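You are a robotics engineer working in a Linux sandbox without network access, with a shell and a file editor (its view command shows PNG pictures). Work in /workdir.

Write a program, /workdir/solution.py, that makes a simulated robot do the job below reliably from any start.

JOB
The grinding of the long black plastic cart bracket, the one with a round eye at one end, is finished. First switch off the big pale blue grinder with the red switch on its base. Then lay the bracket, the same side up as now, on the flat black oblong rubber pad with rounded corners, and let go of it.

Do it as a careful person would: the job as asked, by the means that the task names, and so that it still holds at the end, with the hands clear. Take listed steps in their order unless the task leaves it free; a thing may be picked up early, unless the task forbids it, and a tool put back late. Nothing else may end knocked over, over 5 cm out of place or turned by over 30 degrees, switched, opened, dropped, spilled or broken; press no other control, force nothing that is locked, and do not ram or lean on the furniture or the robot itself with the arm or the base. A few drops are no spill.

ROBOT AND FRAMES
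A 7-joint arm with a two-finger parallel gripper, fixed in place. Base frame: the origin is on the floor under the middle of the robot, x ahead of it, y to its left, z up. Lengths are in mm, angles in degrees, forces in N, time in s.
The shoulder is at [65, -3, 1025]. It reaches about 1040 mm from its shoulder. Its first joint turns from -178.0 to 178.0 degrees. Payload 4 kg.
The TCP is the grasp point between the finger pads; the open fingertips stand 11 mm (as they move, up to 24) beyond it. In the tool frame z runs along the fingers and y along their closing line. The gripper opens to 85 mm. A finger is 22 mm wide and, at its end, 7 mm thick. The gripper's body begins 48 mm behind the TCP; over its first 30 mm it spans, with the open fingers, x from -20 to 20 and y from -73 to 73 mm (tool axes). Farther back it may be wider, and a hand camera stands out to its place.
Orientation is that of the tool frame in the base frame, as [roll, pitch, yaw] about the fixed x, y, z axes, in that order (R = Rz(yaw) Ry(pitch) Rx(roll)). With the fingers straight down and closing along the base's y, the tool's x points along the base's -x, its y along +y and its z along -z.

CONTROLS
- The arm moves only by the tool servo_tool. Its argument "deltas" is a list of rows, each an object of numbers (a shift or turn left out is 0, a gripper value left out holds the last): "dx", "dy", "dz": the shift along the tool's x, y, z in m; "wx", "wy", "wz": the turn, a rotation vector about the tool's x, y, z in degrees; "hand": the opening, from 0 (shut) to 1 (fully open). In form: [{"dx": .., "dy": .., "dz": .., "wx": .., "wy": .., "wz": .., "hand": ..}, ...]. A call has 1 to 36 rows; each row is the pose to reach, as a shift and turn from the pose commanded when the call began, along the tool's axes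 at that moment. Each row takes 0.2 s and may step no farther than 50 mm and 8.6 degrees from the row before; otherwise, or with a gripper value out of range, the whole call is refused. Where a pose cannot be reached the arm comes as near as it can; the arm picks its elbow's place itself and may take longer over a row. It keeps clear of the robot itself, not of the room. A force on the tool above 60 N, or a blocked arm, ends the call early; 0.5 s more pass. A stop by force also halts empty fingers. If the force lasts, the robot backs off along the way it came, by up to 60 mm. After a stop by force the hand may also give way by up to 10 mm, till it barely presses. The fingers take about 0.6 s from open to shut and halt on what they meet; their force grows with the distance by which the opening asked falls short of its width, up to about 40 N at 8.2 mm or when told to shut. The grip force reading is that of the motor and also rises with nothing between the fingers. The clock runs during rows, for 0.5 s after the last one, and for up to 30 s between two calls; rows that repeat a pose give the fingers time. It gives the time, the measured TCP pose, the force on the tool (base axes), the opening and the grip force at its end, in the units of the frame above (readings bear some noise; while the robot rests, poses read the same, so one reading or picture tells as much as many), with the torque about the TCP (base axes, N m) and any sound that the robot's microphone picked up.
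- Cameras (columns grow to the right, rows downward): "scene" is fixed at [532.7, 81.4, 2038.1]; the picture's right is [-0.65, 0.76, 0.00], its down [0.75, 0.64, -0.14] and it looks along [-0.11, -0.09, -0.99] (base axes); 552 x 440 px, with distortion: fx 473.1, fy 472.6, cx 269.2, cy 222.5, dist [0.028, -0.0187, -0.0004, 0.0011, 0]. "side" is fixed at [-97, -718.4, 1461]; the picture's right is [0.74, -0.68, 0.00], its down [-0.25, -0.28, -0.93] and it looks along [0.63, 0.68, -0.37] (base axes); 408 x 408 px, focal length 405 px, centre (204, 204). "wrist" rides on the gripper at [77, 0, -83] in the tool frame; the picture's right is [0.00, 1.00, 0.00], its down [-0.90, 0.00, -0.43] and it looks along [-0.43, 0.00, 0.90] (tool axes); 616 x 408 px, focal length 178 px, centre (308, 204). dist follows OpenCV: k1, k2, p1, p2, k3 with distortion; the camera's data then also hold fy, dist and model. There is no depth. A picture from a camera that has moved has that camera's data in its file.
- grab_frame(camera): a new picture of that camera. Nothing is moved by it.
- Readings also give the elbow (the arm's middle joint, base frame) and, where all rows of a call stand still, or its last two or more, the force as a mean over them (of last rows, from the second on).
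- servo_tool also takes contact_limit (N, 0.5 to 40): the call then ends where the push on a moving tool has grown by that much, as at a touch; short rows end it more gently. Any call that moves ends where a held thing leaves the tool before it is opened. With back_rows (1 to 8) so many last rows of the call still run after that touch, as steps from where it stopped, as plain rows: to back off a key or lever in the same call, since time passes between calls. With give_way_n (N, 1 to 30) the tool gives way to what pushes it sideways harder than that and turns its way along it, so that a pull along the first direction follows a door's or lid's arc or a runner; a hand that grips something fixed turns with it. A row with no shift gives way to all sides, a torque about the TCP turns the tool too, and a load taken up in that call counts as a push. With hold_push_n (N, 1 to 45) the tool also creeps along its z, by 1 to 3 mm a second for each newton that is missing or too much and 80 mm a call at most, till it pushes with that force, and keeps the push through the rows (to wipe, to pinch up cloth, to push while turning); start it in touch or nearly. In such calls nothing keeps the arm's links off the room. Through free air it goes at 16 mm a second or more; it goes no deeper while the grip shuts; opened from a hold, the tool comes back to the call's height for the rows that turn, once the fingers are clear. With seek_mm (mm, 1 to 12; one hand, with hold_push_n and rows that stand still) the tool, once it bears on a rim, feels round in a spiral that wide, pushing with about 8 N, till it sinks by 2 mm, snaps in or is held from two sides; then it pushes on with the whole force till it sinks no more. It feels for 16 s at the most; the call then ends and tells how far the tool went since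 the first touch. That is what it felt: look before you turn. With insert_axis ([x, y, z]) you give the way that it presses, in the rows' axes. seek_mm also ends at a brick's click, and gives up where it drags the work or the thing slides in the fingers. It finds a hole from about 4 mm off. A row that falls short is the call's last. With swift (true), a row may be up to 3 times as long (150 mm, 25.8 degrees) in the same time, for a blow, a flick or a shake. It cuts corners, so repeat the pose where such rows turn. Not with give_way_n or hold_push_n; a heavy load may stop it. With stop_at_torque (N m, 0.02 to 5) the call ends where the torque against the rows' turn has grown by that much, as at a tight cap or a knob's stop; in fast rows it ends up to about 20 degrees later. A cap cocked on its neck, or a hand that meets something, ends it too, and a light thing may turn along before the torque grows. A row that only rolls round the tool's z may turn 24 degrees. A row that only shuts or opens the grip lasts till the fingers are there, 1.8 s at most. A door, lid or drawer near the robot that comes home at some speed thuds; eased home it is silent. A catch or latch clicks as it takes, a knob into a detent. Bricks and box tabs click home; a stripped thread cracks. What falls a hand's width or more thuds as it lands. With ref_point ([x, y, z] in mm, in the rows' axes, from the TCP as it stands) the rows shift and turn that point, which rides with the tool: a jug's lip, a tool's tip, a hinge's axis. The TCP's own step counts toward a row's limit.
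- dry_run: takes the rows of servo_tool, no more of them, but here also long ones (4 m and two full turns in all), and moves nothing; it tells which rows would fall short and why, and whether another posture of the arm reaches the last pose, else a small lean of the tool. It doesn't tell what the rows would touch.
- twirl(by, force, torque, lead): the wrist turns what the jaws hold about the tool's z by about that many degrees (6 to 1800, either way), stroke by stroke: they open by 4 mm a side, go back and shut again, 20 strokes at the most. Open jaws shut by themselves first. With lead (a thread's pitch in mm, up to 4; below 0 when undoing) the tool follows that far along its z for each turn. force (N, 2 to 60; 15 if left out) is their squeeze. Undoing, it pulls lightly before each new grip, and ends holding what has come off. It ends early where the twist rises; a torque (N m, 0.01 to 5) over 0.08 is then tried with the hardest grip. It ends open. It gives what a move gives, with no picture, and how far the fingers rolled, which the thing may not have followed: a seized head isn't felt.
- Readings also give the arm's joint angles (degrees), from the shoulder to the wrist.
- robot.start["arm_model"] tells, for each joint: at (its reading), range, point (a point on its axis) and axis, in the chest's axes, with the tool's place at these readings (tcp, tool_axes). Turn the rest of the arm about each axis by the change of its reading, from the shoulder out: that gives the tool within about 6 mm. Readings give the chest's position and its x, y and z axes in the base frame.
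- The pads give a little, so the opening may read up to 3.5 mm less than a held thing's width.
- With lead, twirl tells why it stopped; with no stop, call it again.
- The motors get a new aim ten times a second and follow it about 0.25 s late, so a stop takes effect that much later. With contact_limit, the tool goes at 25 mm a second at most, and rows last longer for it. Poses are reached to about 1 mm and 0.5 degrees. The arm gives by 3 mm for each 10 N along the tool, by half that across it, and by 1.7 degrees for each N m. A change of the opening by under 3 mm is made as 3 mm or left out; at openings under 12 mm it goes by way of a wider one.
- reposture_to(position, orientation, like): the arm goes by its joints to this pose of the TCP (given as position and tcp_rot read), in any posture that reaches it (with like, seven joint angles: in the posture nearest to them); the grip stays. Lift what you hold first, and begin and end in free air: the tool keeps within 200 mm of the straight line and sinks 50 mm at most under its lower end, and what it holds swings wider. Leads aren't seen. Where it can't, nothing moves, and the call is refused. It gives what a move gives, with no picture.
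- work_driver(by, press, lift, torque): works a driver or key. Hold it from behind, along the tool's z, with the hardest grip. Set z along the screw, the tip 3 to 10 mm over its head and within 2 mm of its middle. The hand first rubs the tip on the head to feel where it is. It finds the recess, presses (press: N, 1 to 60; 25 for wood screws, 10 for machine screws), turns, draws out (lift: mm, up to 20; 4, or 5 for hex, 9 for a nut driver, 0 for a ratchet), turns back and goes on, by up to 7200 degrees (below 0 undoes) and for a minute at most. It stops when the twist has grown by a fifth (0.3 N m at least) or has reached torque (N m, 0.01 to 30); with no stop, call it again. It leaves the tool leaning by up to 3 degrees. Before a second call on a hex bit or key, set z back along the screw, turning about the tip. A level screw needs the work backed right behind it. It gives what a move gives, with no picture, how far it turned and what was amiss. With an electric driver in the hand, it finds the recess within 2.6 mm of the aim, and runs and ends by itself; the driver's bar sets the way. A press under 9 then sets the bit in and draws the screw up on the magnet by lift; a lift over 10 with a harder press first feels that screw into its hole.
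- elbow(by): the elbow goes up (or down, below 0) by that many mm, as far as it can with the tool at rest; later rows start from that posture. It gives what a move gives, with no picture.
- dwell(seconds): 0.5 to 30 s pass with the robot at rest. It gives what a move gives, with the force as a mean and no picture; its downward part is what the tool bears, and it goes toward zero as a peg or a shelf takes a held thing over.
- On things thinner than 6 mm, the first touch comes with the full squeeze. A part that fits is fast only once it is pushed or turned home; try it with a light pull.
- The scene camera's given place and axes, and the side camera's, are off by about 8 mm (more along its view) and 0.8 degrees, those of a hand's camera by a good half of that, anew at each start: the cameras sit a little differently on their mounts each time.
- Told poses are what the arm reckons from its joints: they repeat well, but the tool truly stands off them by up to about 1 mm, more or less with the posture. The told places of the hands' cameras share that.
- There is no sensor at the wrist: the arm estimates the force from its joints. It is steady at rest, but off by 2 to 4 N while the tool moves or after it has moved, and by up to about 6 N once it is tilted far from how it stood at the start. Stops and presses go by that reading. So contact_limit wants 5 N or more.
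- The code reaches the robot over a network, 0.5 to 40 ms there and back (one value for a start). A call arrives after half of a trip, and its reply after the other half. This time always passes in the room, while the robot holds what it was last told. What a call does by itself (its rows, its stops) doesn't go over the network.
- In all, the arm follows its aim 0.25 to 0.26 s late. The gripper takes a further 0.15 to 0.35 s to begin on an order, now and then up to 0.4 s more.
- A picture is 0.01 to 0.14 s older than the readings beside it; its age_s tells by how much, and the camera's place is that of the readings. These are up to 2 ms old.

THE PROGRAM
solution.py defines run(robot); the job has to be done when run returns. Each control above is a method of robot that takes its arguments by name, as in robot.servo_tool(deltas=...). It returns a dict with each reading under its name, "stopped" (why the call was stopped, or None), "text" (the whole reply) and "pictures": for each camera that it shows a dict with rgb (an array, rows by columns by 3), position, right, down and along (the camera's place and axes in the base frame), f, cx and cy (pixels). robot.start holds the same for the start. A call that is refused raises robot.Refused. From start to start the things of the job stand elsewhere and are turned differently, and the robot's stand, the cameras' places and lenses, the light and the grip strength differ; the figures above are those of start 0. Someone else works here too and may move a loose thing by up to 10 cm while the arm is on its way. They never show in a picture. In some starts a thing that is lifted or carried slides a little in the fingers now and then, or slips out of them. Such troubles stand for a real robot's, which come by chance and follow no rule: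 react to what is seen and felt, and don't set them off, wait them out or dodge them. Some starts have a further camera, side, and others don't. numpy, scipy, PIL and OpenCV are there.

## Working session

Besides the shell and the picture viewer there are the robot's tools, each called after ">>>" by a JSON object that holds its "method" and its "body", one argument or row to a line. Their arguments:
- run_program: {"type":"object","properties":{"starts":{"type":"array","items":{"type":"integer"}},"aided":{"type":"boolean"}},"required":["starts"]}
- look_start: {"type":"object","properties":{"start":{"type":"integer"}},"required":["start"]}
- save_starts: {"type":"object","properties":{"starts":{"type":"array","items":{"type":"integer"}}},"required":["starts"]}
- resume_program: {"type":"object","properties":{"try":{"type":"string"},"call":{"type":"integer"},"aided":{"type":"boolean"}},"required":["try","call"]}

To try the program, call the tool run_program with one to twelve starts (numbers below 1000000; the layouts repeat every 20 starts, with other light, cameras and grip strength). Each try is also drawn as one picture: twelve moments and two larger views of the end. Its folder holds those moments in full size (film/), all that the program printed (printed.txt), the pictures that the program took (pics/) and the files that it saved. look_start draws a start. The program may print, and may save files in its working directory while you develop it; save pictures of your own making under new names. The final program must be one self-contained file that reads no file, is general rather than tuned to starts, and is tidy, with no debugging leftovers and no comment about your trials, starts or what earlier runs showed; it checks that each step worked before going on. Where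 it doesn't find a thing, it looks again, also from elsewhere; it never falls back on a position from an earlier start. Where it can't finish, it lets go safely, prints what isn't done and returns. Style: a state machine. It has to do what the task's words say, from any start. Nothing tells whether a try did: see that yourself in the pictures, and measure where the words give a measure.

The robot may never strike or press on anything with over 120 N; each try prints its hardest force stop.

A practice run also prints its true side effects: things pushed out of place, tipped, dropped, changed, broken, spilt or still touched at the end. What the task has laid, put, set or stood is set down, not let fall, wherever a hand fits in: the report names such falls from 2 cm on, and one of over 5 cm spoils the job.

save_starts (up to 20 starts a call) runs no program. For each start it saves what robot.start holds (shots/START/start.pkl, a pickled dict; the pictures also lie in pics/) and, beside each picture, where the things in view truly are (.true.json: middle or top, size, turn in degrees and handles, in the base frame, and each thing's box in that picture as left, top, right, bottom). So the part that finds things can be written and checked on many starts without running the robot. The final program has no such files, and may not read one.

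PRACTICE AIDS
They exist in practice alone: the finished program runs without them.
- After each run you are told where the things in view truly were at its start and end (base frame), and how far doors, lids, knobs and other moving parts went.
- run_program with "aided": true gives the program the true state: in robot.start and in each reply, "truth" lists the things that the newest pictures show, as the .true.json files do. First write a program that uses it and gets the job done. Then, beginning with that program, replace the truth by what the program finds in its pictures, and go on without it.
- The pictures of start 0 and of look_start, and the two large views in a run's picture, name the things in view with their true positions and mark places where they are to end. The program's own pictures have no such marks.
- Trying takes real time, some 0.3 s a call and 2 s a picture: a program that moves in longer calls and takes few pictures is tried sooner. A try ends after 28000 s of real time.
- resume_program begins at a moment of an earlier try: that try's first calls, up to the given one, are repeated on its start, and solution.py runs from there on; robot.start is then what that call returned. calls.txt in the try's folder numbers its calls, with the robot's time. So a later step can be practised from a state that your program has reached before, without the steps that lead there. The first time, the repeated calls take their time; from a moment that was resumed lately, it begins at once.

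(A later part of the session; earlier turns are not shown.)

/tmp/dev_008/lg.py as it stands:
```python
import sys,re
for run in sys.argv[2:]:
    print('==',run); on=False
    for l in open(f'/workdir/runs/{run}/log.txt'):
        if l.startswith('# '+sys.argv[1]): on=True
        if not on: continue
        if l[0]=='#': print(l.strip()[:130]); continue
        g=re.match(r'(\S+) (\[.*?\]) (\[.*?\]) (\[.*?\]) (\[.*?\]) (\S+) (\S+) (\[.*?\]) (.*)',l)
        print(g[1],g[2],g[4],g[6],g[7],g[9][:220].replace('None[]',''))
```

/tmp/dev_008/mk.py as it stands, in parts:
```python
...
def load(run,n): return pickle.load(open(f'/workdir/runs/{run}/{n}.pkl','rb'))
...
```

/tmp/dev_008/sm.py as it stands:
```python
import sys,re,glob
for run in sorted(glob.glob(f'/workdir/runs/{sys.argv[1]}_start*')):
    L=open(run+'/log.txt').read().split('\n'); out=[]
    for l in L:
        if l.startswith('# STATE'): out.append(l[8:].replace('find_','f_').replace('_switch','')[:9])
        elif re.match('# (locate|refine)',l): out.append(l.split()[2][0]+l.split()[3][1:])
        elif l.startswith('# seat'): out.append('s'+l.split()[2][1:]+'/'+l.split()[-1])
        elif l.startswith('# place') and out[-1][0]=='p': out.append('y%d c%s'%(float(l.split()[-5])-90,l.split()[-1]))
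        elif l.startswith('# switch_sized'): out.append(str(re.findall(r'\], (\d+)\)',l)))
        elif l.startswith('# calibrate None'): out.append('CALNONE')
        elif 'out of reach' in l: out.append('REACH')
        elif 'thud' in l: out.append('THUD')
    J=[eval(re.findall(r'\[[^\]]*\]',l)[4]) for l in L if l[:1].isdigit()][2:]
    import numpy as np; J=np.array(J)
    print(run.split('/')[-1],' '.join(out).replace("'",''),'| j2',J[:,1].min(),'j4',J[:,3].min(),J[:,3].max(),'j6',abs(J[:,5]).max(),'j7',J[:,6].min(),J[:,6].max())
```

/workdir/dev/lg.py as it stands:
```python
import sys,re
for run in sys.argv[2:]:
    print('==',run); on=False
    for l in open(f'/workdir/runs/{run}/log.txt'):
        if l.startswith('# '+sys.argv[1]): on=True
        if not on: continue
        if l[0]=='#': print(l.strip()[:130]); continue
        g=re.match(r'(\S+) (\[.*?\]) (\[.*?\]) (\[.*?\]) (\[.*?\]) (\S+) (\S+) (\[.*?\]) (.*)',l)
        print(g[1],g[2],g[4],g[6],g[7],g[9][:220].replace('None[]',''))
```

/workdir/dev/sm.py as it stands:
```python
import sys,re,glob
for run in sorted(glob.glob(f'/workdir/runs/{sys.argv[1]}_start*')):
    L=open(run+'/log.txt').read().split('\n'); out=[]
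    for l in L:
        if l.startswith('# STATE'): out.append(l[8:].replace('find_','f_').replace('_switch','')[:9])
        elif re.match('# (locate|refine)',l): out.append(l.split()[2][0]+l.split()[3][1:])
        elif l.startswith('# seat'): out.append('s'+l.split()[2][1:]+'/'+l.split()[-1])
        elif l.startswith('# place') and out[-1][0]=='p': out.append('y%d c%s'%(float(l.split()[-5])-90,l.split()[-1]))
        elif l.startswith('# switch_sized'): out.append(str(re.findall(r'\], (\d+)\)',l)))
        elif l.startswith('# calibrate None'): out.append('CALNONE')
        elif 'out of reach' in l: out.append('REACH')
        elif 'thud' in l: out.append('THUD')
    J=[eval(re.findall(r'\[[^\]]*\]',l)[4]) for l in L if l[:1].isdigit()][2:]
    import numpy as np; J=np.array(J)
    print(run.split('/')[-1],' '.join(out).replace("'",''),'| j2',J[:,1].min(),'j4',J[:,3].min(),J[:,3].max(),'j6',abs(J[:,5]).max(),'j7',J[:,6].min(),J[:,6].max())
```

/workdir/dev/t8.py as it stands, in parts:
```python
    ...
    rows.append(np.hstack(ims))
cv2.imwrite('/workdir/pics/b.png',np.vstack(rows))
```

>>> {"method": "run_program", "body": {
  "starts": [1040,2201,30362,4483,55504,646,77727,8890,123452,250013,600074,987656]
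}}

```text
start 1040: the program ran to its end; ended at 97 s after 77 calls; force stops 0; side effects: none; picture: runs/014_start1040/film.png
truly, at the start (base frame, mm): big grinder switch middle [623.0, 275.0, 952.0], turned to 25.0 degrees (shut -25.0, open 25.0); cracked cart bracket middle [575.0, 71.0, 1053.0], turned -90.0 degrees; rubber pad middle [611.0, -372.0, 908.0], turned -86.0 degrees; big grinder left eye shield middle [613.0, 520.0, 1145.0], turned to -48.0 degrees (shut -48.0, open 160.0); big grinder right eye shield middle [711.0, 70.0, 1199.0], turned to 160.0 degrees (shut -48.0, open 160.0)
truly, at the end (base frame, mm): big grinder switch middle [623.0, 275.0, 942.0], turned to -25.0 degrees (shut -25.0, open 25.0); cracked cart bracket middle [614.0, -379.0, 935.0], turned -90.0 degrees; rubber pad middle [611.0, -372.0, 908.0], turned -86.0 degrees; drill bit middle [606.0, -170.0, 902.0], turned 6.0 degrees; drill bit middle [604.0, -164.0, 902.0], turned 6.0 degrees; drill bit middle [603.0, -157.0, 902.0], turned 6.0 degrees; drill bit middle [602.0, -150.0, 902.0], turned 6.0 degrees; drill bit middle [601.0, -144.0, 902.0], turned 6.0 degrees; drill bit middle [600.0, -137.0, 902.0], turned 6.0 degrees; drill bit middle [598.0, -131.0, 902.0], turned 6.0 degrees; wide tape roll middle [701.0, -507.0, 946.0], turned -90.0 degrees; hex nut middle [711.0, -152.0, 909.0], turned 17.0 degrees; tin can middle [799.0, -374.0, 967.0], turned -90.0 degrees; welding rod stub middle [794.0, -375.0, 941.0], turned -81.0 degrees; welding rod stub middle [798.0, -374.0, 939.0], turned -89.0 degrees; shallow tin middle [720.0, -144.0, 915.0], turned -90.0 degrees
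truly, parts that move: big grinder switch turns from -25 (shut) to 25 (open) degrees: 25 at the start, -25 to 25 on the way, -25 at the end; big grinder left eye shield turns from -48 (shut) to 160 (open) degrees: -48 at the start, -48 to -48 on the way, -48 at the end; big grinder right eye shield turns from -48 (shut) to 160 (open) degrees: 160 at the start, 160 to 160 on the way, 160 at the end; coarse grinding wheel turns from 0 (shut) to 360 (open) degrees: 229249 at the start, 229249 to 1.06501e+06 on the way, 1.06501e+06 at the end; fine grinding wheel turns from 0 (shut) to 360 (open) degrees: 326521 at the start, 326521 to 1.06357e+06 on the way, 1.06357e+06 at the end; small grinder right eye shield turns from -48 (shut) to 160 (open) degrees: 160 at the start, 160 to 160 on the way, 160 at the end; small grinding wheel turns from 0 (shut) to 360 (open) degrees: 0 at the start, 0 to 0 on the way, 0 at the end
Done.

start 2201: the program ran to its end; ended at 111 s after 77 calls; force stops 0; side effects: none; picture: runs/014_start2201/film.png
truly, at the start (base frame, mm): big grinder switch middle [523.0, 275.0, 952.0], turned to 25.0 degrees (shut -25.0, open 25.0); cracked cart bracket middle [475.0, 71.0, 1053.0], turned -90.0 degrees; rubber pad middle [539.0, -322.0, 908.0], turned 110.0 degrees; big grinder right eye shield middle [611.0, 70.0, 1199.0], turned to 160.0 degrees (shut -48.0, open 160.0); coarse grinding wheel middle [620.0, 70.0, 1062.0], turned to 131126.4 degrees (shut 0.0, open 360.0); drill bit middle [498.0, -131.0, 902.0], turned 6.0 degrees; drill bit middle [500.0, -137.0, 902.0], turned 6.0 degrees; drill bit middle [501.0, -144.0, 902.0], turned 6.0 degrees; drill bit middle [502.0, -150.0, 902.0], turned 6.0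 degrees; drill bit middle [503.0, -157.0, 902.0], turned 6.0 degrees; drill bit middle [504.0, -164.0, 902.0], turned 6.0 degrees; drill bit middle [506.0, -170.0, 902.0], turned 6.0 degrees; backing pad middle [535.0, 28.0, 912.0], turned -90.0 degrees; hex nut middle [611.0, -152.0, 909.0], turned 17.0 degrees; shallow tin middle [620.0, -144.0, 915.0], turned -90.0 degrees
truly, at the end (base frame, mm): big grinder switch middle [523.0, 275.0, 942.0], turned to -24.9 degrees (shut -25.0, open 25.0); cracked cart bracket middle [539.0, -327.0, 935.0], turned -90.0 degrees; rubber pad middle [539.0, -322.0, 908.0], turned 110.0 degrees; drill bit middle [506.0, -170.0, 902.0], turned 6.0 degrees; drill bit middle [504.0, -164.0, 902.0], turned 6.0 degrees; drill bit middle [503.0, -157.0, 902.0], turned 6.0 degrees; drill bit middle [502.0, -150.0, 902.0], turned 6.0 degrees; drill bit middle [501.0, -144.0, 902.0], turned 6.0 degrees; drill bit middle [500.0, -137.0, 902.0], turned 6.0 degrees; drill bit middle [498.0, -131.0, 902.0], turned 6.0 degrees; hex nut middle [611.0, -152.0, 909.0], turned 17.0 degrees; shallow tin middle [620.0, -144.0, 915.0], turned -90.0 degrees; washer middle [632.0, -142.0, 905.0], turned -149.0 degrees; hex nut middle [636.0, -129.0, 909.0], turned -165.0 degrees; steel shim middle [685.0, -270.0, 901.0], turned -66.0 degrees; tin can middle [699.0, -374.0, 967.0], turned -90.0 degrees
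truly, parts that move: big grinder switch turns from -25 (shut) to 25 (open) degrees: 25 at the start, -24.9 to 25 on the way, -24.9 at the end; big grinder right eye shield turns from -48 (shut) to 160 (open) degrees: 160 at the start, 160 to 160 on the way, 160 at the end; coarse grinding wheel turns from 0 (shut) to 360 (open) degrees: 131126 at the start, 131126 to 1.3293e+06 on the way, 1.3293e+06 at the end; big grinder left eye shield turns from -48 (shut) to 160 (open) degrees: -48 at the start, -48 to -48 on the way, -48 at the end; fine grinding wheel turns from 0 (shut) to 360 (open) degrees: 509168 at the start, 509168 to 1.32812e+06 on the way, 1.32812e+06 at the end; small grinder right eye shield turns from -48 (shut) to 160 (open) degrees: 160 at the start, 160 to 160 on the way, 160 at the end; small grinding wheel turns from 0 (shut) to 360 (open) degrees: 0 at the start, 0 to 0 on the way, 0 at the end
Done.

start 30362: the program ran to its end; ended at 98 s after 77 calls; force stops 0; side effects: none; picture: runs/014_start30362/film.png
truly, at the start (base frame, mm): big grinder switch middle [573.0, 225.0, 952.0], turned to 25.0 degrees (shut -25.0, open 25.0); cracked cart bracket middle [525.0, 21.0, 1053.0], turned -90.0 degrees; rubber pad middle [587.0, -367.0, 908.0], turned -19.0 degrees; big grinder right eye shield middle [661.0, 20.0, 1199.0], turned to 160.0 degrees (shut -48.0, open 160.0); coarse grinding wheel middle [670.0, 20.0, 1062.0], turned to 126344.4 degrees (shut 0.0, open 360.0); backing pad middle [585.0, -21.0, 912.0], turned -90.0 degrees; big grinder left eye shield middle [563.0, 470.0, 1145.0], turned to -48.0 degrees (shut -48.0, open 160.0)
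truly, at the end (base frame, mm): big grinder switch middle [573.0, 225.0, 942.0], turned to -24.9 degrees (shut -25.0, open 25.0); cracked cart bracket middle [587.0, -372.0, 935.0], turned -90.0 degrees; rubber pad middle [587.0, -367.0, 908.0], turned -19.0 degrees; drill bit middle [556.0, -220.0, 902.0], turned 6.0 degrees; drill bit middle [554.0, -214.0, 902.0], turned 6.0 degrees; drill bit middle [553.0, -207.0, 902.0], turned 6.0 degrees; drill bit middle [552.0, -200.0, 902.0], turned 6.0 degrees; drill bit middle [551.0, -194.0, 902.0], turned 6.0 degrees; drill bit middle [550.0, -187.0, 902.0], turned 6.0 degrees; drill bit middle [548.0, -181.0, 902.0], turned 6.0 degrees; hex nut middle [661.0, -202.0, 909.0], turned 17.0 degrees; shallow tin middle [670.0, -194.0, 915.0], turned -90.0 degrees; washer middle [682.0, -191.0, 905.0], turned -149.0 degrees; hex nut middle [686.0, -179.0, 909.0], turned -165.0 degrees; steel shim middle [736.0, -320.0, 901.0], turned -66.0 degrees; tin can middle [749.0, -424.0, 967.0], turned -90.0 degrees
truly, parts that move: big grinder switch turns from -25 (shut) to 25 (open) degrees: 25 at the start, -24.9 to 25 on the way, -24.9 at the end; big grinder right eye shield turns from -48 (shut) to 160 (open) degrees: 160 at the start, 160 to 160 on the way, 160 at the end; coarse grinding wheel turns from 0 (shut) to 360 (open) degrees: 126344 at the start, 126344 to 1.08285e+06 on the way, 1.08285e+06 at the end; big grinder left eye shield turns from -48 (shut) to 160 (open) degrees: -48 at the start, -48 to -48 on the way, -48 at the end; fine grinding wheel turns from 0 (shut) to 360 (open) degrees: 287656 at the start, 287656 to 1.07847e+06 on the way, 1.07847e+06 at the end; small grinder right eye shield turns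 from -48 (shut) to 160 (open) degrees: 160 at the start, 160 to 160 on the way, 160 at the end; small grinding wheel turns from 0 (shut) to 360 (open) degrees: 0 at the start, 0 to 0 on the way, 0 at the end
Done.

start 4483: the program ran to its end; ended at 105 s after 77 calls; force stops 0; side effects: none; picture: runs/014_start4483/film.png
truly, at the start (base frame, mm): big grinder switch middle [623.0, 275.0, 952.0], turned to 25.0 degrees (shut -25.0, open 25.0); cracked cart bracket middle [575.0, 71.0, 1053.0], turned -90.0 degrees; rubber pad middle [668.0, -311.0, 908.0], turned -172.0 degrees; drill bit middle [604.0, -164.0, 902.0], turned 6.0 degrees; drill bit middle [606.0, -170.0, 902.0], turned 6.0 degrees; drill bit middle [603.0, -157.0, 902.0], turned 6.0 degrees; drill bit middle [602.0, -151.0, 902.0], turned 6.0 degrees; drill bit middle [601.0, -144.0, 902.0], turned 6.0 degrees; drill bit middle [600.0, -137.0, 902.0], turned 6.0 degrees; drill bit middle [598.0, -131.0, 902.0], turned 6.0 degrees
truly, at the end (base frame, mm): big grinder switch middle [623.0, 275.0, 942.0], turned to -24.9 degrees (shut -25.0, open 25.0); cracked cart bracket middle [669.0, -313.0, 935.0], turned -90.0 degrees; rubber pad middle [668.0, -311.0, 908.0], turned -172.0 degrees; drill bit middle [606.0, -170.0, 902.0], turned 6.0 degrees; drill bit middle [604.0, -164.0, 902.0], turned 6.0 degrees; drill bit middle [603.0, -157.0, 902.0], turned 6.0 degrees; drill bit middle [602.0, -151.0, 902.0], turned 6.0 degrees; drill bit middle [601.0, -144.0, 902.0], turned 6.0 degrees; drill bit middle [600.0, -137.0, 902.0], turned 6.0 degrees; drill bit middle [598.0, -131.0, 902.0], turned 6.0 degrees; hex nut middle [711.0, -152.0, 909.0], turned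 17.0 degrees; shallow tin middle [720.0, -144.0, 915.0], turned -90.0 degrees; washer middle [732.0, -142.0, 905.0], turned -149.0 degrees; hex nut middle [736.0, -129.0, 909.0], turned -165.0 degrees; steel shim middle [785.0, -270.0, 901.0], turned -66.0 degrees; tin can middle [799.0, -374.0, 967.0], turned -90.0 degrees
truly, parts that move: big grinder switch turns from -25 (shut) to 25 (open) degrees: 25 at the start, -24.9 to 25 on the way, -24.9 at the end; big grinder right eye shield turns from -48 (shut) to 160 (open) degrees: 160 at the start, 160 to 160 on the way, 160 at the end; coarse grinding wheel turns from 0 (shut) to 360 (open) degrees: 468654 at the start, 468654 to 1.3235e+06 on the way, 1.3235e+06 at the end; big grinder left eye shield turns from -48 (shut) to 160 (open) degrees: -48 at the start, -48 to -48 on the way, -48 at the end; fine grinding wheel turns from 0 (shut) to 360 (open) degrees: 560896 at the start, 560896 to 1.3148e+06 on the way, 1.3148e+06 at the end; small grinder right eye shield turns from -48 (shut) to 160 (open) degrees: 160 at the start, 160 to 160 on the way, 160 at the end; small grinding wheel turns from 0 (shut) to 360 (open) degrees: 0 at the start, 0 to 0 on the way, 0 at the end
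Done.

start 55504: the program ran to its end; ended at 103 s after 77 calls; force stops 0; side effects: none; picture: runs/014_start55504/film.png
truly, at the start (base frame, mm): big grinder switch middle [523.0, 225.0, 952.0], turned to 25.0 degrees (shut -25.0, open 25.0); cracked cart bracket middle [475.0, 21.0, 1053.0], turned -90.0 degrees; rubber pad middle [515.0, -329.0, 908.0], turned 19.0 degrees; big grinder right eye shield middle [611.0, 20.0, 1199.0], turned to 160.0 degrees (shut -48.0, open 160.0); coarse grinding wheel middle [620.0, 20.0, 1062.0], turned to 131542.2 degrees (shut 0.0, open 360.0); backing pad middle [535.0, -22.0, 912.0], turned -90.0 degrees; drill bit middle [498.0, -181.0, 902.0], turned 6.0 degrees; drill bit middle [500.0, -187.0, 902.0], turned 6.0 degrees; drill bit middle [501.0, -194.0, 902.0], turned 6.0 degrees; drill bit middle [502.0, -200.0, 902.0], turned 6.0 degrees; drill bit middle [503.0, -207.0, 902.0], turned 6.0 degrees; drill bit middle [504.0, -214.0, 902.0], turned 6.0 degrees; drill bit middle [506.0, -220.0, 902.0], turned 6.0 degrees; gusset plate middle [655.0, -40.0, 901.0], turned -50.0 degrees; hex nut middle [611.0, -202.0, 909.0], turned 17.0 degrees; shallow tin middle [620.0, -194.0, 915.0], turned -90.0 degrees
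truly, at the end (base frame, mm): big grinder switch middle [523.0, 225.0, 942.0], turned to -24.9 degrees (shut -25.0, open 25.0); cracked cart bracket middle [517.0, -334.0, 935.0], turned -90.0 degrees; rubber pad middle [515.0, -329.0, 908.0], turned 20.0 degrees; drill bit middle [506.0, -220.0, 902.0], turned 6.0 degrees; drill bit middle [504.0, -214.0, 902.0], turned 6.0 degrees; drill bit middle [503.0, -207.0, 902.0], turned 6.0 degrees; drill bit middle [502.0, -200.0, 902.0], turned 6.0 degrees; drill bit middle [501.0, -194.0, 902.0], turned 6.0 degrees; drill bit middle [500.0, -187.0, 902.0], turned 6.0 degrees; drill bit middle [498.0, -181.0, 902.0], turned 6.0 degrees; hex nut middle [611.0, -202.0, 909.0], turned 17.0 degrees; shallow tin middle [620.0, -194.0, 915.0], turned -90.0 degrees; washer middle [632.0, -192.0, 905.0], turned -149.0 degrees; hex nut middle [636.0, -179.0, 909.0], turned -165.0 degrees; steel shim middle [685.0, -320.0, 901.0], turned -66.0 degrees; brass cap middle [674.0, -139.0, 904.0], turned -90.0 degrees
truly, parts that move: big grinder switch turns from -25 (shut) to 25 (open) degrees: 25 at the start, -24.9 to 25 on the way, -24.9 at the end; big grinder right eye shield turns from -48 (shut) to 160 (open) degrees: 160 at the start, 160 to 160 on the way, 160 at the end; coarse grinding wheel turns from 0 (shut) to 360 (open) degrees: 131542 at the start, 131542 to 1.12186e+06 on the way, 1.12186e+06 at the end; big grinder left eye shield turns from -48 (shut) to 160 (open) degrees: -48 at the start, -48 to -48 on the way, -48 at the end; fine grinding wheel turns from 0 (shut) to 360 (open) degrees: 263130 at the start, 263130 to 1.12149e+06 on the way, 1.12149e+06 at the end; small grinder right eye shield turns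 from -48 (shut) to 160 (open) degrees: 160 at the start, 160 to 160 on the way, 160 at the end; small grinding wheel turns from 0 (shut) to 360 (open) degrees: 0 at the start, 0 to 0 on the way, 0 at the end
Done.

start 646: the program ran to its end; ended at 149 s after 110 calls; force stops 0; side effects: none; picture: runs/014_start646/film.png
truly, at the start (base frame, mm): big grinder switch middle [523.0, 225.0, 952.0], turned to 25.0 degrees (shut -25.0, open 25.0); cracked cart bracket middle [475.0, 21.0, 1053.0], turned -90.0 degrees; rubber pad middle [564.0, -388.0, 908.0], turned -178.0 degrees; big grinder right eye shield middle [611.0, 20.0, 1199.0], turned to 160.0 degrees (shut -48.0, open 160.0); coarse grinding wheel middle [620.0, 20.0, 1062.0], turned to 130918.5 degrees (shut 0.0, open 360.0); drill bit middle [498.0, -181.0, 902.0], turned 6.0 degrees; drill bit middle [500.0, -187.0, 902.0], turned 6.0 degrees; drill bit middle [501.0, -194.0, 902.0], turned 6.0 degrees; drill bit middle [502.0, -200.0, 902.0], turned 6.0 degrees; drill bit middle [503.0, -207.0, 902.0], turned 6.0 degrees; drill bit middle [504.0, -214.0, 902.0], turned 6.0 degrees; drill bit middle [506.0, -220.0, 902.0], turned 6.0 degrees; backing pad middle [535.0, -22.0, 912.0], turned -90.0 degrees; hex nut middle [611.0, -202.0, 909.0], turned 17.0 degrees; shallow tin middle [620.0, -194.0, 915.0], turned -90.0 degrees; hex nut middle [636.0, -179.0, 909.0], turned -165.0 degrees
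truly, at the end (base frame, mm): big grinder switch middle [523.0, 225.0, 942.0], turned to -24.9 degrees (shut -25.0, open 25.0); cracked cart bracket middle [561.0, -395.0, 935.0], turned -106.0 degrees; rubber pad middle [564.0, -388.0, 908.0], turned -177.0 degrees; drill bit middle [506.0, -220.0, 902.0], turned 6.0 degrees; drill bit middle [504.0, -214.0, 902.0], turned 6.0 degrees; drill bit middle [503.0, -207.0, 902.0], turned 6.0 degrees; drill bit middle [502.0, -200.0, 902.0], turned 6.0 degrees; drill bit middle [501.0, -194.0, 902.0], turned 6.0 degrees; drill bit middle [500.0, -187.0, 902.0], turned 6.0 degrees; drill bit middle [498.0, -181.0, 902.0], turned 6.0 degrees; hex nut middle [611.0, -202.0, 909.0], turned 17.0 degrees; shallow tin middle [620.0, -194.0, 915.0], turned -90.0 degrees; tin can middle [699.0, -424.0, 967.0], turned -90.0 degrees; steel shim middle [685.0, -320.0, 901.0], turned -66.0 degrees; welding rod stub middle [694.0, -425.0, 941.0], turned -81.0 degrees; washer middle [632.0, -192.0, 905.0], turned -149.0 degrees
truly, parts that move: big grinder switch turns from -25 (shut) to 25 (open) degrees: 25 at the start, -24.9 to 25 on the way, -24.9 at the end; big grinder right eye shield turns from -48 (shut) to 160 (open) degrees: 160 at the start, 160 to 160 on the way, 160 at the end; coarse grinding wheel turns from 0 (shut) to 360 (open) degrees: 130918 at the start, 130918 to 1.33594e+06 on the way, 1.33594e+06 at the end; big grinder left eye shield turns from -48 (shut) to 160 (open) degrees: -48 at the start, -48 to -48 on the way, -48 at the end; fine grinding wheel turns from 0 (shut) to 360 (open) degrees: 487561 at the start, 487561 to 1.33386e+06 on the way, 1.33386e+06 at the end; small grinder right eye shield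 turns from -48 (shut) to 160 (open) degrees: 160 at the start, 160 to 160 on the way, 160 at the end; small grinding wheel turns from 0 (shut) to 360 (open) degrees: 0 at the start, 0 to 0 on the way, 0 at the end
Done.

start 77727: the program ran to its end; ended at 107 s after 77 calls; force stops 0; side effects: none; picture: runs/014_start77727/film.png
truly, at the start (base frame, mm): big grinder switch middle [623.0, 225.0, 952.0], turned to 25.0 degrees (shut -25.0, open 25.0); cracked cart bracket middle [575.0, 21.0, 1053.0], turned -90.0 degrees; rubber pad middle [642.0, -396.0, 908.0], turned 65.0 degrees; big grinder right eye shield middle [711.0, 20.0, 1199.0], turned to 160.0 degrees (shut -48.0, open 160.0); coarse grinding wheel middle [720.0, 20.0, 1062.0], turned to 134037.1 degrees (shut 0.0, open 360.0); drill bit middle [598.0, -181.0, 902.0], turned 6.0 degrees; drill bit middle [600.0, -187.0, 902.0], turned 6.0 degrees; drill bit middle [601.0, -194.0, 902.0], turned 6.0 degrees; drill bit middle [602.0, -200.0, 902.0], turned 6.0 degrees; backing pad middle [635.0, -21.0, 912.0], turned -90.0 degrees; drill bit middle [603.0, -207.0, 902.0], turned 6.0 degrees; drill bit middle [604.0, -214.0, 902.0], turned 6.0 degrees; drill bit middle [606.0, -220.0, 902.0], turned 6.0 degrees
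truly, at the end (base frame, mm): big grinder switch middle [623.0, 225.0, 942.0], turned to -24.9 degrees (shut -25.0, open 25.0); cracked cart bracket middle [642.0, -402.0, 935.0], turned -100.0 degrees; rubber pad middle [642.0, -396.0, 908.0], turned 65.0 degrees; drill bit middle [606.0, -220.0, 902.0], turned 6.0 degrees; drill bit middle [604.0, -214.0, 902.0], turned 6.0 degrees; drill bit middle [603.0, -207.0, 902.0], turned 6.0 degrees; drill bit middle [602.0, -200.0, 902.0], turned 6.0 degrees; drill bit middle [601.0, -194.0, 902.0], turned 6.0 degrees; drill bit middle [600.0, -187.0, 902.0], turned 6.0 degrees; drill bit middle [598.0, -181.0, 902.0], turned 6.0 degrees; hex nut middle [711.0, -202.0, 909.0], turned 17.0 degrees; shallow tin middle [720.0, -194.0, 915.0], turned -90.0 degrees; tin can middle [799.0, -424.0, 967.0], turned -90.0 degrees; welding rod stub middle [794.0, -425.0, 941.0], turned -81.0 degrees; steel shim middle [786.0, -320.0, 901.0], turned -66.0 degrees; washer middle [732.0, -191.0, 905.0], turned -149.0 degrees
truly, parts that move: big grinder switch turns from -25 (shut) to 25 (open) degrees: 25 at the start, -24.9 to 25 on the way, -24.9 at the end; big grinder right eye shield turns from -48 (shut) to 160 (open) degrees: 160 at the start, 160 to 160 on the way, 160 at the end; coarse grinding wheel turns from 0 (shut) to 360 (open) degrees: 134037 at the start, 134037 to 1.37328e+06 on the way, 1.37328e+06 at the end; big grinder left eye shield turns from -48 (shut) to 160 (open) degrees: -48 at the start, -48 to -48 on the way, -48 at the end; fine grinding wheel turns from 0 (shut) to 360 (open) degrees: 545732 at the start, 545732 to 1.36516e+06 on the way, 1.36516e+06 at the end; small grinder right eye shield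 turns from -48 (shut) to 160 (open) degrees: 160 at the start, 160 to 160 on the way, 160 at the end; small grinding wheel turns from 0 (shut) to 360 (open) degrees: 0 at the start, 0 to 0 on the way, 0 at the end
Done.

start 8890: the program ran to its end; ended at 97 s after 77 calls; force stops 0; side effects: none; picture: runs/014_start8890/film.png
truly, at the start (base frame, mm): big grinder switch middle [573.0, 275.0, 952.0], turned to 25.0 degrees (shut -25.0, open 25.0); cracked cart bracket middle [525.0, 71.0, 1053.0], turned -90.0 degrees; rubber pad middle [616.0, -327.0, 908.0], turned 110.0 degrees; big grinder left eye shield middle [563.0, 520.0, 1145.0], turned to -48.0 degrees (shut -48.0, open 160.0); fine grinding wheel middle [670.0, 520.0, 1062.0], turned to 121978.3 degrees (shut 0.0, open 360.0)
truly, at the end (base frame, mm): big grinder switch middle [573.0, 275.0, 942.0], turned to -24.9 degrees (shut -25.0, open 25.0); cracked cart bracket middle [616.0, -328.0, 935.0], turned -100.0 degrees; rubber pad middle [616.0, -327.0, 908.0], turned 110.0 degrees; drill bit middle [556.0, -170.0, 902.0], turned 6.0 degrees; drill bit middle [554.0, -164.0, 902.0], turned 6.0 degrees; drill bit middle [553.0, -157.0, 902.0], turned 6.0 degrees; drill bit middle [552.0, -151.0, 902.0], turned 6.0 degrees; drill bit middle [551.0, -144.0, 902.0], turned 6.0 degrees; drill bit middle [550.0, -137.0, 902.0], turned 6.0 degrees; drill bit middle [548.0, -131.0, 902.0], turned 6.0 degrees; hex nut middle [661.0, -152.0, 909.0], turned 17.0 degrees; shallow tin middle [670.0, -144.0, 915.0], turned -90.0 degrees; washer middle [682.0, -142.0, 905.0], turned -149.0 degrees; steel shim middle [735.0, -270.0, 901.0], turned -66.0 degrees; hex nut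 middle [686.0, -129.0, 909.0], turned -165.0 degrees; tin can middle [749.0, -374.0, 967.0], turned -90.0 degrees
truly, parts that move: big grinder switch turns from -25 (shut) to 25 (open) degrees: 25 at the start, -24.9 to 25 on the way, -24.9 at the end; big grinder left eye shield turns from -48 (shut) to 160 (open) degrees: -48 at the start, -48 to -48 on the way, -48 at the end; fine grinding wheel turns from 0 (shut) to 360 (open) degrees: 121978 at the start, 121978 to 1.09069e+06 on the way, 1.09069e+06 at the end; big grinder right eye shield turns from -48 (shut) to 160 (open) degrees: 160 at the start, 160 to 160 on the way, 160 at the end; coarse grinding wheel turns from 0 (shut) to 360 (open) degrees: 208254 at the start, 208254 to 1.09571e+06 on the way, 1.09571e+06 at the end; small grinder right eye shield turns from -48 (shut) to 160 (open) degrees: 160 at the start, 160 to 160 on the way, 160 at the end; small grinding wheel turns from 0 (shut) to 360 (open) degrees: 0 at the start, 0 to 0 on the way, 0 at the end
Done.

start 123452: the program ran to its end; ended at 110 s after 77 calls; force stops 0; side effects: none; picture: runs/014_start123452/film.png
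truly, at the start (base frame, mm): big grinder switch middle [573.0, 225.0, 952.0], turned to 25.0 degrees (shut -25.0, open 25.0); cracked cart bracket middle [525.0, 21.0, 1053.0], turned -90.0 degrees; rubber pad middle [578.0, -321.0, 908.0], turned -49.0 degrees; big grinder right eye shield middle [661.0, 20.0, 1199.0], turned to 160.0 degrees (shut -48.0, open 160.0); coarse grinding wheel middle [670.0, 20.0, 1062.0], turned to 135492.5 degrees (shut 0.0, open 360.0); backing pad middle [585.0, -21.0, 912.0], turned -90.0 degrees; drill bit middle [548.0, -181.0, 902.0], turned 6.0 degrees; drill bit middle [550.0, -187.0, 902.0], turned 6.0 degrees; drill bit middle [551.0, -194.0, 902.0], turned 6.0 degrees; drill bit middle [552.0, -200.0, 902.0], turned 6.0 degrees; drill bit middle [553.0, -207.0, 902.0], turned 6.0 degrees; drill bit middle [554.0, -214.0, 902.0], turned 6.0 degrees; drill bit middle [556.0, -220.0, 902.0], turned 6.0 degrees
truly, at the end (base frame, mm): big grinder switch middle [573.0, 225.0, 942.0], turned to -24.9 degrees (shut -25.0, open 25.0); cracked cart bracket middle [579.0, -328.0, 935.0], turned -90.0 degrees; rubber pad middle [578.0, -321.0, 908.0], turned -49.0 degrees; drill bit middle [556.0, -220.0, 902.0], turned 6.0 degrees; drill bit middle [554.0, -214.0, 902.0], turned 6.0 degrees; drill bit middle [553.0, -207.0, 902.0], turned 6.0 degrees; drill bit middle [552.0, -200.0, 902.0], turned 6.0 degrees; drill bit middle [551.0, -194.0, 902.0], turned 6.0 degrees; drill bit middle [550.0, -187.0, 902.0], turned 6.0 degrees; drill bit middle [548.0, -181.0, 902.0], turned 6.0 degrees; hex nut middle [661.0, -202.0, 909.0], turned 17.0 degrees; shallow tin middle [670.0, -194.0, 915.0], turned -90.0 degrees; washer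 middle [682.0, -191.0, 905.0], turned -149.0 degrees; hex nut middle [686.0, -179.0, 909.0], turned -165.0 degrees; steel shim middle [736.0, -320.0, 901.0], turned -66.0 degrees; brass cap middle [724.0, -139.0, 904.0], turned -90.0 degrees
truly, parts that move: big grinder switch turns from -25 (shut) to 25 (open) degrees: 25 at the start, -24.9 to 25 on the way, -24.9 at the end; big grinder right eye shield turns from -48 (shut) to 160 (open) degrees: 160 at the start, 160 to 160 on the way, 160 at the end; coarse grinding wheel turns from 0 (shut) to 360 (open) degrees: 135492 at the start, 135492 to 1.35627e+06 on the way, 1.35627e+06 at the end; big grinder left eye shield turns from -48 (shut) to 160 (open) degrees: -48 at the start, -48 to -48 on the way, -48 at the end; fine grinding wheel turns from 0 (shut) to 360 (open) degrees: 534513 at the start, 534513 to 1.08074e+06 on the way, 1.08074e+06 at the end; small grinder right eye shield turns from -48 (shut) to 160 (open) degrees: 160 at the start, 160 to 160 on the way, 160 at the end; small grinding wheel turns from 0 (shut) to 360 (open) degrees: 0 at the start, 0 to 0 on the way, 0 at the end
Done.

start 250013: the program ran to its end; ended at 114 s after 77 calls; force stops 0; side effects: none; picture: runs/014_start250013/film.png
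truly, at the start (base frame, mm): big grinder switch middle [523.0, 225.0, 952.0], turned to 25.0 degrees (shut -25.0, open 25.0); cracked cart bracket middle [475.0, 21.0, 1053.0], turned -90.0 degrees; rubber pad middle [531.0, -345.0, 908.0], turned 157.0 degrees; big grinder right eye shield middle [611.0, 20.0, 1199.0], turned to 160.0 degrees (shut -48.0, open 160.0); coarse grinding wheel middle [620.0, 20.0, 1062.0], turned to 131958.0 degrees (shut 0.0, open 360.0); drill bit middle [498.0, -181.0, 902.0], turned 6.0 degrees; drill bit middle [500.0, -187.0, 902.0], turned 6.0 degrees; drill bit middle [501.0, -194.0, 902.0], turned 6.0 degrees; drill bit middle [502.0, -200.0, 902.0], turned 6.0 degrees; drill bit middle [503.0, -207.0, 902.0], turned 6.0 degrees; drill bit middle [504.0, -214.0, 902.0], turned 6.0 degrees; drill bit middle [506.0, -220.0, 902.0], turned 6.0 degrees; backing pad middle [535.0, -21.0, 912.0], turned -90.0 degrees; hex nut middle [611.0, -202.0, 909.0], turned 17.0 degrees; shallow tin middle [620.0, -194.0, 915.0], turned -90.0 degrees; hex nut middle [636.0, -179.0, 909.0], turned -165.0 degrees
truly, at the end (base frame, mm): big grinder switch middle [523.0, 225.0, 942.0], turned to -24.9 degrees (shut -25.0, open 25.0); cracked cart bracket middle [533.0, -349.0, 935.0], turned -90.0 degrees; rubber pad middle [531.0, -345.0, 908.0], turned 157.0 degrees; drill bit middle [506.0, -220.0, 902.0], turned 6.0 degrees; drill bit middle [504.0, -214.0, 902.0], turned 6.0 degrees; drill bit middle [503.0, -207.0, 902.0], turned 6.0 degrees; drill bit middle [502.0, -200.0, 902.0], turned 6.0 degrees; drill bit middle [501.0, -194.0, 902.0], turned 6.0 degrees; drill bit middle [500.0, -187.0, 902.0], turned 6.0 degrees; drill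 bit middle [498.0, -181.0, 902.0], turned 6.0 degrees; hex nut middle [611.0, -202.0, 909.0], turned 17.0 degrees; shallow tin middle [620.0, -194.0, 915.0], turned -90.0 degrees; washer middle [632.0, -191.0, 905.0], turned -149.0 degrees; hex nut middle [636.0, -179.0, 909.0], turned -165.0 degrees; steel shim middle [686.0, -320.0, 901.0], turned -66.0 degrees; tin can middle [699.0, -424.0, 967.0], turned -90.0 degrees
truly, parts that move: big grinder switch turns from -25 (shut) to 25 (open) degrees: 25 at the start, -24.9 to 25 on the way, -24.9 at the end; big grinder right eye shield turns from -48 (shut) to 160 (open) degrees: 160 at the start, 160 to 160 on the way, 160 at the end; coarse grinding wheel turns from 0 (shut) to 360 (open) degrees: 131958 at the start, 131958 to 1.38614e+06 on the way, 1.38614e+06 at the end; big grinder left eye shield turns from -48 (shut) to 160 (open) degrees: -48 at the start, -48 to -48 on the way, -48 at the end; fine grinding wheel turns from 0 (shut) to 360 (open) degrees: 491716 at the start, 491716 to 1.38593e+06 on the way, 1.38593e+06 at the end; small grinder right eye shield turns from -48 (shut) to 160 (open) degrees: 160 at the start, 160 to 160 on the way, 160 at the end; small grinding wheel turns from 0 (shut) to 360 (open) degrees: 0 at the start, 0 to 0 on the way, 0 at the end
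Done.

start 600074: the program ran to its end; ended at 98 s after 77 calls; force stops 0; side effects: none; picture: runs/014_start600074/film.png
truly, at the start (base frame, mm): big grinder switch middle [573.0, 275.0, 952.0], turned to 25.0 degrees (shut -25.0, open 25.0); cracked cart bracket middle [525.0, 71.0, 1053.0], turned -90.0 degrees; rubber pad middle [559.0, -290.0, 908.0], turned -10.0 degrees; big grinder left eye shield middle [563.0, 520.0, 1145.0], turned to -48.0 degrees (shut -48.0, open 160.0); big grinder right eye shield middle [661.0, 70.0, 1199.0], turned to 160.0 degrees (shut -48.0, open 160.0); coarse grinding wheel middle [670.0, 70.0, 1062.0], turned to 126760.3 degrees (shut 0.0, open 360.0); fine grinding wheel middle [670.0, 520.0, 1062.0], turned to 126760.3 degrees (shut 0.0, open 360.0); backing pad middle [585.0, 28.0, 912.0], turned -90.0 degrees
truly, at the end (base frame, mm): big grinder switch middle [573.0, 275.0, 942.0], turned to -24.9 degrees (shut -25.0, open 25.0); cracked cart bracket middle [560.0, -297.0, 935.0], turned -90.0 degrees; rubber pad middle [559.0, -290.0, 908.0], turned -10.0 degrees; drill bit middle [556.0, -170.0, 902.0], turned 6.0 degrees; drill bit middle [554.0, -164.0, 902.0], turned 6.0 degrees; drill bit middle [553.0, -157.0, 902.0], turned 6.0 degrees; drill bit middle [552.0, -151.0, 902.0], turned 6.0 degrees; drill bit middle [551.0, -144.0, 902.0], turned 6.0 degrees; drill bit middle [550.0, -137.0, 902.0], turned 6.0 degrees; drill bit middle [548.0, -131.0, 902.0], turned 6.0 degrees; hex nut middle [661.0, -152.0, 909.0], turned 17.0 degrees; shallow tin middle [670.0, -144.0, 915.0], turned -90.0 degrees; washer middle [682.0, -142.0, 905.0], turned -149.0 degrees; hex nut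 middle [686.0, -129.0, 909.0], turned -165.0 degrees; steel shim middle [735.0, -270.0, 901.0], turned -66.0 degrees; tin can middle [749.0, -374.0, 967.0], turned -90.0 degrees
truly, parts that move: big grinder switch turns from -25 (shut) to 25 (open) degrees: 25 at the start, -24.9 to 25 on the way, -24.9 at the end; big grinder left eye shield turns from -48 (shut) to 160 (open) degrees: -48 at the start, -48 to -48 on the way, -48 at the end; big grinder right eye shield turns from -48 (shut) to 160 (open) degrees: 160 at the start, 160 to 160 on the way, 160 at the end; coarse grinding wheel turns from 0 (shut) to 360 (open) degrees: 126760 at the start, 126760 to 1.08742e+06 on the way, 1.08742e+06 at the end; fine grinding wheel turns from 0 (shut) to 360 (open) degrees: 126760 at the start, 126760 to 1.0836e+06 on the way, 1.0836e+06 at the end; small grinder right eye shield turns from -48 (shut) to 160 (open) degrees: 160 at the start, 160 to 160 on the way, 160 at the end; small grinding wheel turns from 0 (shut) to 360 (open) degrees: 0 at the start, 0 to 0 on the way, 0 at the end
Done.

start 987656: the program ran to its end; ended at 105 s after 77 calls; force stops 0; side effects: none; picture: runs/014_start987656/film.png
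truly, at the start (base frame, mm): big grinder switch middle [573.0, 225.0, 952.0], turned to 25.0 degrees (shut -25.0, open 25.0); cracked cart bracket middle [525.0, 21.0, 1053.0], turned -90.0 degrees; rubber pad middle [627.0, -411.0, 908.0], turned -90.0 degrees; drill bit middle [548.0, -181.0, 902.0], turned 6.0 degrees; drill bit middle [550.0, -187.0, 902.0], turned 6.0 degrees; drill bit middle [551.0, -194.0, 902.0], turned 6.0 degrees; drill bit middle [552.0, -201.0, 902.0], turned 6.0 degrees; drill bit middle [553.0, -207.0, 902.0], turned 6.0 degrees; drill bit middle [554.0, -214.0, 902.0], turned 6.0 degrees; drill bit middle [556.0, -220.0, 902.0], turned 6.0 degrees; big grinder right eye shield middle [661.0, 20.0, 1199.0], turned to 160.0 degrees (shut -48.0, open 160.0)
truly, at the end (base frame, mm): big grinder switch middle [573.0, 225.0, 942.0], turned to -24.9 degrees (shut -25.0, open 25.0); cracked cart bracket middle [620.0, -401.0, 935.0], turned -110.0 degrees; rubber pad middle [627.0, -411.0, 908.0], turned -90.0 degrees; drill bit middle [556.0, -220.0, 902.0], turned 6.0 degrees; drill bit middle [554.0, -214.0, 902.0], turned 6.0 degrees; drill bit middle [553.0, -207.0, 902.0], turned 6.0 degrees; drill bit middle [552.0, -201.0, 902.0], turned 6.0 degrees; drill bit middle [551.0, -194.0, 902.0], turned 6.0 degrees; drill bit middle [550.0, -187.0, 902.0], turned 6.0 degrees; drill bit middle [548.0, -181.0, 902.0], turned 6.0 degrees; hex nut middle [661.0, -202.0, 909.0], turned 17.0 degrees; tin can middle [749.0, -424.0, 967.0], turned -90.0 degrees; shallow tin middle [670.0, -194.0, 915.0], turned -90.0 degrees; welding rod stub middle [744.0, -425.0, 941.0], turned -81.0 degrees; steel shim middle [735.0, -320.0, 901.0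], turned -66.0 degrees; welding rod stub middle [748.0, -425.0, 939.0], turned -89.0 degrees
truly, parts that move: big grinder switch turns from -25 (shut) to 25 (open) degrees: 25 at the start, -24.9 to 25 on the way, -24.9 at the end; big grinder right eye shield turns from -48 (shut) to 160 (open) degrees: 160 at the start, 160 to 160 on the way, 160 at the end; big grinder left eye shield turns from -48 (shut) to 160 (open) degrees: -48 at the start, -48 to -48 on the way, -48 at the end; coarse grinding wheel turns from 0 (shut) to 360 (open) degrees: 434164 at the start, 434164 to 1.27828e+06 on the way, 1.27828e+06 at the end; fine grinding wheel turns from 0 (shut) to 360 (open) degrees: 490262 at the start, 490262 to 1.27092e+06 on the way, 1.27092e+06 at the end; small grinder right eye shield turns from -48 (shut) to 160 (open) degrees: 160 at the start, 160 to 160 on the way, 160 at the end; small grinding wheel turns from 0 (shut) to 360 (open) degrees: 0 at the start, 0 to 0 on the way, 0 at the end
Done.
```

```bash
cd /workdir/dev; python3 sm.py 014 | sed 's/f_grinder calibrate inspect//; s/press inspect//; s/leave f_pad//; s/f_bracket//'; python3 lg.py "STATE grasp" 014_start646 | grep -v "^# view" | cut -c1-130 | head -42
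```

```text
014_start1040  [156]  [342]  p.86  b.88 grasp b.89 b.86 lift aim s.81/1.4 p.89 y0 c0.0 set_down s.83/1.6 check_res b.92 p.90 | j2 -19.0 j4 21.7 125.9 j6 109.4 j7 -122.4 138.0
014_start123452  [160]  [347]  p.88  b.90 grasp b.90 b.91 lift aim s.94/1.3 p.89 y0 c0.0 set_down s.95/0.7 check_res b.92 p.90 | j2 -19.1 j4 29.5 135.3 j6 109.2 j7 -141.4 125.5
014_start2201  [135]  [320]  p.92  b.90 grasp b.86 b.85 lift aim s.91/1.0 p.89 y0 c0.0 set_down s.92/1.0 check_res b.90 p.91 | j2 -18.5 j4 55.5 135.2 j6 112.9 j7 -150.7 120.9
014_start250013  [155]  [325]  p.92  b.91 grasp b.92 b.86 lift aim s.90/2.2 p.83 y0 c0.0 set_down s.92/0.6 check_res b.93 p.93 | j2 -18.9 j4 48.2 140.1 j6 108.8 j7 -144.5 121.0
014_start30362  [144]  [346, 224]  p.93  b.93 grasp b.92 b.90 lift aim s.94/0.7 p.84 y0 c0.0 set_down s.94/0.7 check_res b.93 p.94 | j2 -18.7 j4 31.4 135.5 j6 109.7 j7 -141.8 125.0
014_start4483  [151]  [358]  p.95  b.90 grasp b.90 b.91 lift aim s.82/6.6 p.87 y0 c0.0 set_down s.87/5.3 check_res b.91 p.95 | j2 -19.2 j4 23.1 124.2 j6 109.5 j7 -123.1 121.5
014_start55504  [136]  [323]  p.96  b.90 grasp b.93 b.91 lift aim s.95/1.0 p.90 y0 c0.0 set_down s.96/0.5 check_res b.92 p.97 | j2 -19.3 j4 48.4 140.3 j6 108.4 j7 -144.7 121.8
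014_start600074  [129]  [325]  p.85  b.90 grasp b.92 b.79 lift aim s.93/0.2 p.71 y0 c0.0 set_down s.92/0.0 check_res b.92 p.92 | j2 -18.7 j4 40.9 130.8 j6 111.3 j7 -141.8 121.1
014_start646  [156]  [310]  p.95  b.90 grasp b.90 b.83 lift aim s.56/0.3 p.82 y-15 c0.1 set_down s.54/0.0 follow_pa s.51/1.6 s.58/2.2 p.90 aim s.64/0.7 p.83 y-15 c0.1 set_down s.64/1.3 follow_pa s.64/0.7 s.70/0.7 p.86 aim s.68/0.7 p.80 y-15 c0.0 set_down s.64/0.6 follow_pa s.62/0.1 s.69/0.1 p.86 aim s.73/2.3 p.82 y-15 c0.1 set_down s.71/2.8 check_res b.93 p.96 | j2 -18.7 j4 24.9 140.3 j6 108.5 j7 -145.4 121.1
014_start77727  [134]  [332]  p.95  b.92 grasp b.93 b.87 lift aim s.94/0.3 p.97 y-10 c0.0 set_down s.95/0.0 check_res b.91 p.97 | j2 -18.8 j4 20.1 130.2 j6 106.3 j7 -127.8 132.9
014_start8890  [137]  [339, 141]  p.96  b.93 grasp b.92 b.92 lift aim s.90/0.2 p.96 y-10 c0.0 set_down s.91/0.1 check_res b.93 p.96 | j2 -19.0 j4 40.5 129.4 j6 113.4 j7 -144.8 121.4
014_start987656  [136, 399]  [330]  p.93  b.90 grasp b.90 b.87 lift aim s.93/0.4 p.96 y-20 c6.6 set_down s.92/0.7 check_res b.91 p.95 | j2 -18.9 j4 29.2 135.4 j6 109.8 j7 -141.4 125.2
== 014_start646
# STATE grasp
82.6 [428.9, 121.4, 1125.5] [-0.2, -1.8, -0.7] 56.0 0.0 None['mean force: [-0.16, -1.73, -0.63]']
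84.5 [475.2, 75.5, 1113.7] [0.9, 0.2, -0.2] 56.0 0.0 
# refine bracket 0.90 [473.7, 21.1, 1030.8] yaw 89.2 tilt 0.0
87.7 [474.1, 44.2, 1061.8] [0.5, 1.1, 0.1] 56.0 0.1 
89.4 [474.2, 44.4, 1062.1] [0.8, 0.9, -0.1] 36.0 25.9 None['mean force: [0.83, 0.9, 0.05]']
# refine bracket 0.83 [472.9, 21.6, 1030.8] yaw 89.6 tilt 0.0
# place [561.9, -393.1, 912.2] yaw 75.0 tilt 0.0 crowd 0.1
# STATE lift
91.1 [474.1, 44.2, 1075.2] [1.3, -1.1, -2.8] 36.0 26.3 
92.2 [469.0, 44.9, 1075.9] [0.0, 0.5, -2.2] 36.0 25.7 
94.4 [467.4, -148.9, 1074.6] [0.4, -0.5, -3.3] 36.0 25.8 
96.1 [524.2, -203.1, 1010.9] [0.8, -0.9, -1.7] 36.0 25.5 
# STATE aim
97.8 [537.6, -332.0, 988.6] [-0.6, -2.0, -3.4] 36.0 25.3 
# seat_in_hand 0.56 [1.1, -0.0, -7.5] yaw -0.0 tilt 0.3
# refine pad 0.82 [563.6, -388.5, 912.2] yaw 180.0 tilt 0.0
# place [561.9, -393.1, 912.2] yaw 75.0 tilt 0.0 crowd 0.1
# STATE set_down
99.1 [569.3, -373.2, 971.3] [0.5, -2.0, -1.7] 36.0 26.0 
# seat_in_hand 0.54 [1.0, -0.0, -7.3] yaw -0.0 tilt 0.0
100.5 [568.8, -372.0, 961.3] [1.4, -0.4, -1.3] 36.0 26.5 
103.0 [569.0, -371.3, 945.7] [1.3, -0.7, 3.8] 36.0 26.3 
104.1 [567.9, -373.6, 991.3] [-0.1, -2.7, -3.3] 36.0 26.2 
# STATE follow_pad
105.6 [632.7, -327.8, 1081.8] [0.4, -0.2, -2.6] 36.0 25.7 
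# seat_in_hand 0.51 [1.5, -0.0, -7.7] yaw -0.0 tilt 1.6
107.5 [535.7, -302.0, 1080.9] [0.9, 0.0, -1.4] 36.0 25.9 
# seat_in_hand 0.58 [1.7, -0.0, -7.7] yaw -0.0 tilt 2.2
# locate pad 0.90 [562.2, -388.6, 912.2] yaw -179.5 tilt 0.0
# STATE aim
110.0 [536.9, -334.7, 995.5] [0.0, -2.1, -3.0] 35.6 26.0 
# seat_in_hand 0.64 [3.9, -0.0, -8.3] yaw -0.0 tilt 0.7
# refine pad 0.83 [562.9, -388.9, 912.2] yaw 179.1 tilt 0.0
# place [560.9, -393.4, 912.2] yaw 75.0 tilt 0.0 crowd 0.1
# STATE set_down
111.3 [567.3, -375.5, 971.7] [0.2, -1.8, -4.1] 35.6 25.9 
# seat_in_hand 0.64 [3.7, -0.0, -7.8] yaw -0.0 tilt 1.3
112.5 [567.1, -374.9, 961.3] [-0.3, -1.8, -2.1] 35.6 25.6 
115.0 [567.2, -374.8, 948.5] [0.9, 0.4, 5.0] 35.6 25.7 
116.0 [566.5, -375.2, 990.9] [0.5, 0.5, -2.4] 35.6 25.9 
```

```bash
cd /workdir/dev; python3 lg.py "STATE grasp" 014_start646 | grep -v "^# view" | cut -c1-130 | sed -n '55,82p'; python3 - <<'E'
from mk import *
ims=[]
for n in ['v20','v21','v22','v25','v34']:
    im=load('014_start646',n)['pic']['rgb'][50:360,250:370,::-1]
    im=cv2.resize(im,None,fx=2.5,fy=2.5,interpolation=cv2.INTER_CUBIC); cv2.putText(im,n,(5,20),0,0.6,(0,255,255),2); ims.append(im)
cv2.imwrite('/workdir/pics/b.png',np.hstack(ims))
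E
grep -h -B1 -A2 "stopped in row" ../runs/014_start{1040,2201,4483,55504,8890}/log.txt | grep -v "^#" | awk '{print $1,$4,$10}' | tr '\n' ';' | cut -c1-1500
```

```text
125.1 [567.1, -374.0, 972.1] [0.8, -0.9, -2.3] 35.6 25.3 
# seat_in_hand 0.64 [3.9, -0.0, -8.2] yaw -0.0 tilt 0.6
126.5 [567.6, -375.3, 961.5] [-0.7, -0.5, -2.7] 35.6 25.5 
129.1 [567.4, -375.5, 948.5] [1.0, -0.5, 4.7] 35.6 25.9 
130.7 [566.6, -374.9, 989.9] [2.1, -1.2, -2.3] 35.6 25.9 
# STATE follow_pad
132.2 [631.6, -330.4, 1081.3] [1.2, -2.3, -2.5] 35.6 25.9 
# seat_in_hand 0.62 [4.2, -0.0, -7.6] yaw -0.0 tilt 0.1
133.9 [533.5, -304.2, 1081.6] [0.7, -1.1, -3.2] 35.6 26.2 
# seat_in_hand 0.69 [4.3, -0.0, -7.3] yaw -0.0 tilt 0.1
# locate pad 0.86 [562.0, -388.9, 912.2] yaw -179.6 tilt 0.0
# STATE aim
136.2 [536.2, -337.6, 995.5] [1.5, -1.5, -3.0] 35.6 25.6 
# seat_in_hand 0.73 [8.2, -0.0, -10.7] yaw -0.0 tilt 2.3
# refine pad 0.82 [563.9, -388.4, 912.2] yaw -178.6 tilt 0.0
# place [560.7, -393.7, 912.2] yaw 75.0 tilt 0.0 crowd 0.1
# STATE set_down
137.5 [565.8, -379.5, 973.9] [0.8, -1.1, -2.0] 35.6 25.7 
# seat_in_hand 0.71 [7.9, -0.0, -10.7] yaw -0.0 tilt 2.8
138.6 [565.6, -378.6, 965.4] [1.9, -1.8, -2.2] 35.6 25.6 
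141.2 [565.8, -379.3, 953.5] [0.8, -1.9, -1.3] 35.6 25.8 stopped in row 10: the force on the tool changed by as much as was asked;
142.7 [565.7, -379.4, 953.5] [1.4, -2.7, -0.1] 35.6 26.2 stopped in row 4: the force on the tool changed by as much as was asked; 
144.2 [565.7, -379.2, 952.8] [1.2, -1.7, -0.3] 55.6 0.1 None['mean force: [1.06, -1.82, -0.3]']
145.7 [576.7, -337.3, 1020.7] [0.1, -2.4, -1.0] 55.6 0.0 
147.2 [576.6, -337.3, 1020.7] [0.0, -2.4, -0.9] 85.2 0.0 None['mean force: [0.09, -2.49, -0.89]']
# STATE check_result
148.3 [571.2, -319.8, 1060.3] [0.0, -0.2, -0.6] 85.2 0.0 
149.2 [500.0, -328.6, 1070.5] [0.9, -0.6, -0.8] 85.2 0.0 
87.2 948.9] -1.3];89.1 945.4] -0.8];90.8 945.1] -0.7];92.3 945.0] -2.2];93.8 1012.8] -3.4];--  ;101.2 952.3] -0.4];103.1 945.9] 3.5];104.7 945.9] 3.2];106.0 945.3] 1.4];107.5 1013.8] -0.9];--  ;94.6 956.3] -2.4];96.7 951.3] 0.1];98.4 951.2] 0.5];100.1 950.9] -0.8];101.6 1015.6] -0.6];--  ;92.9 951.0] -1.3];94.9 945.4] 2.7];96.3 945.2] 2.7];98.0 945.2] 1.1];99.5 1013.7] 1.2];--  ;87.0 951.7] 0.6];89.2 942.2] 2.8];90.8 942.1] 2.7];92.4 941.5] 1.9];93.7 1010.1] 0.8];
```

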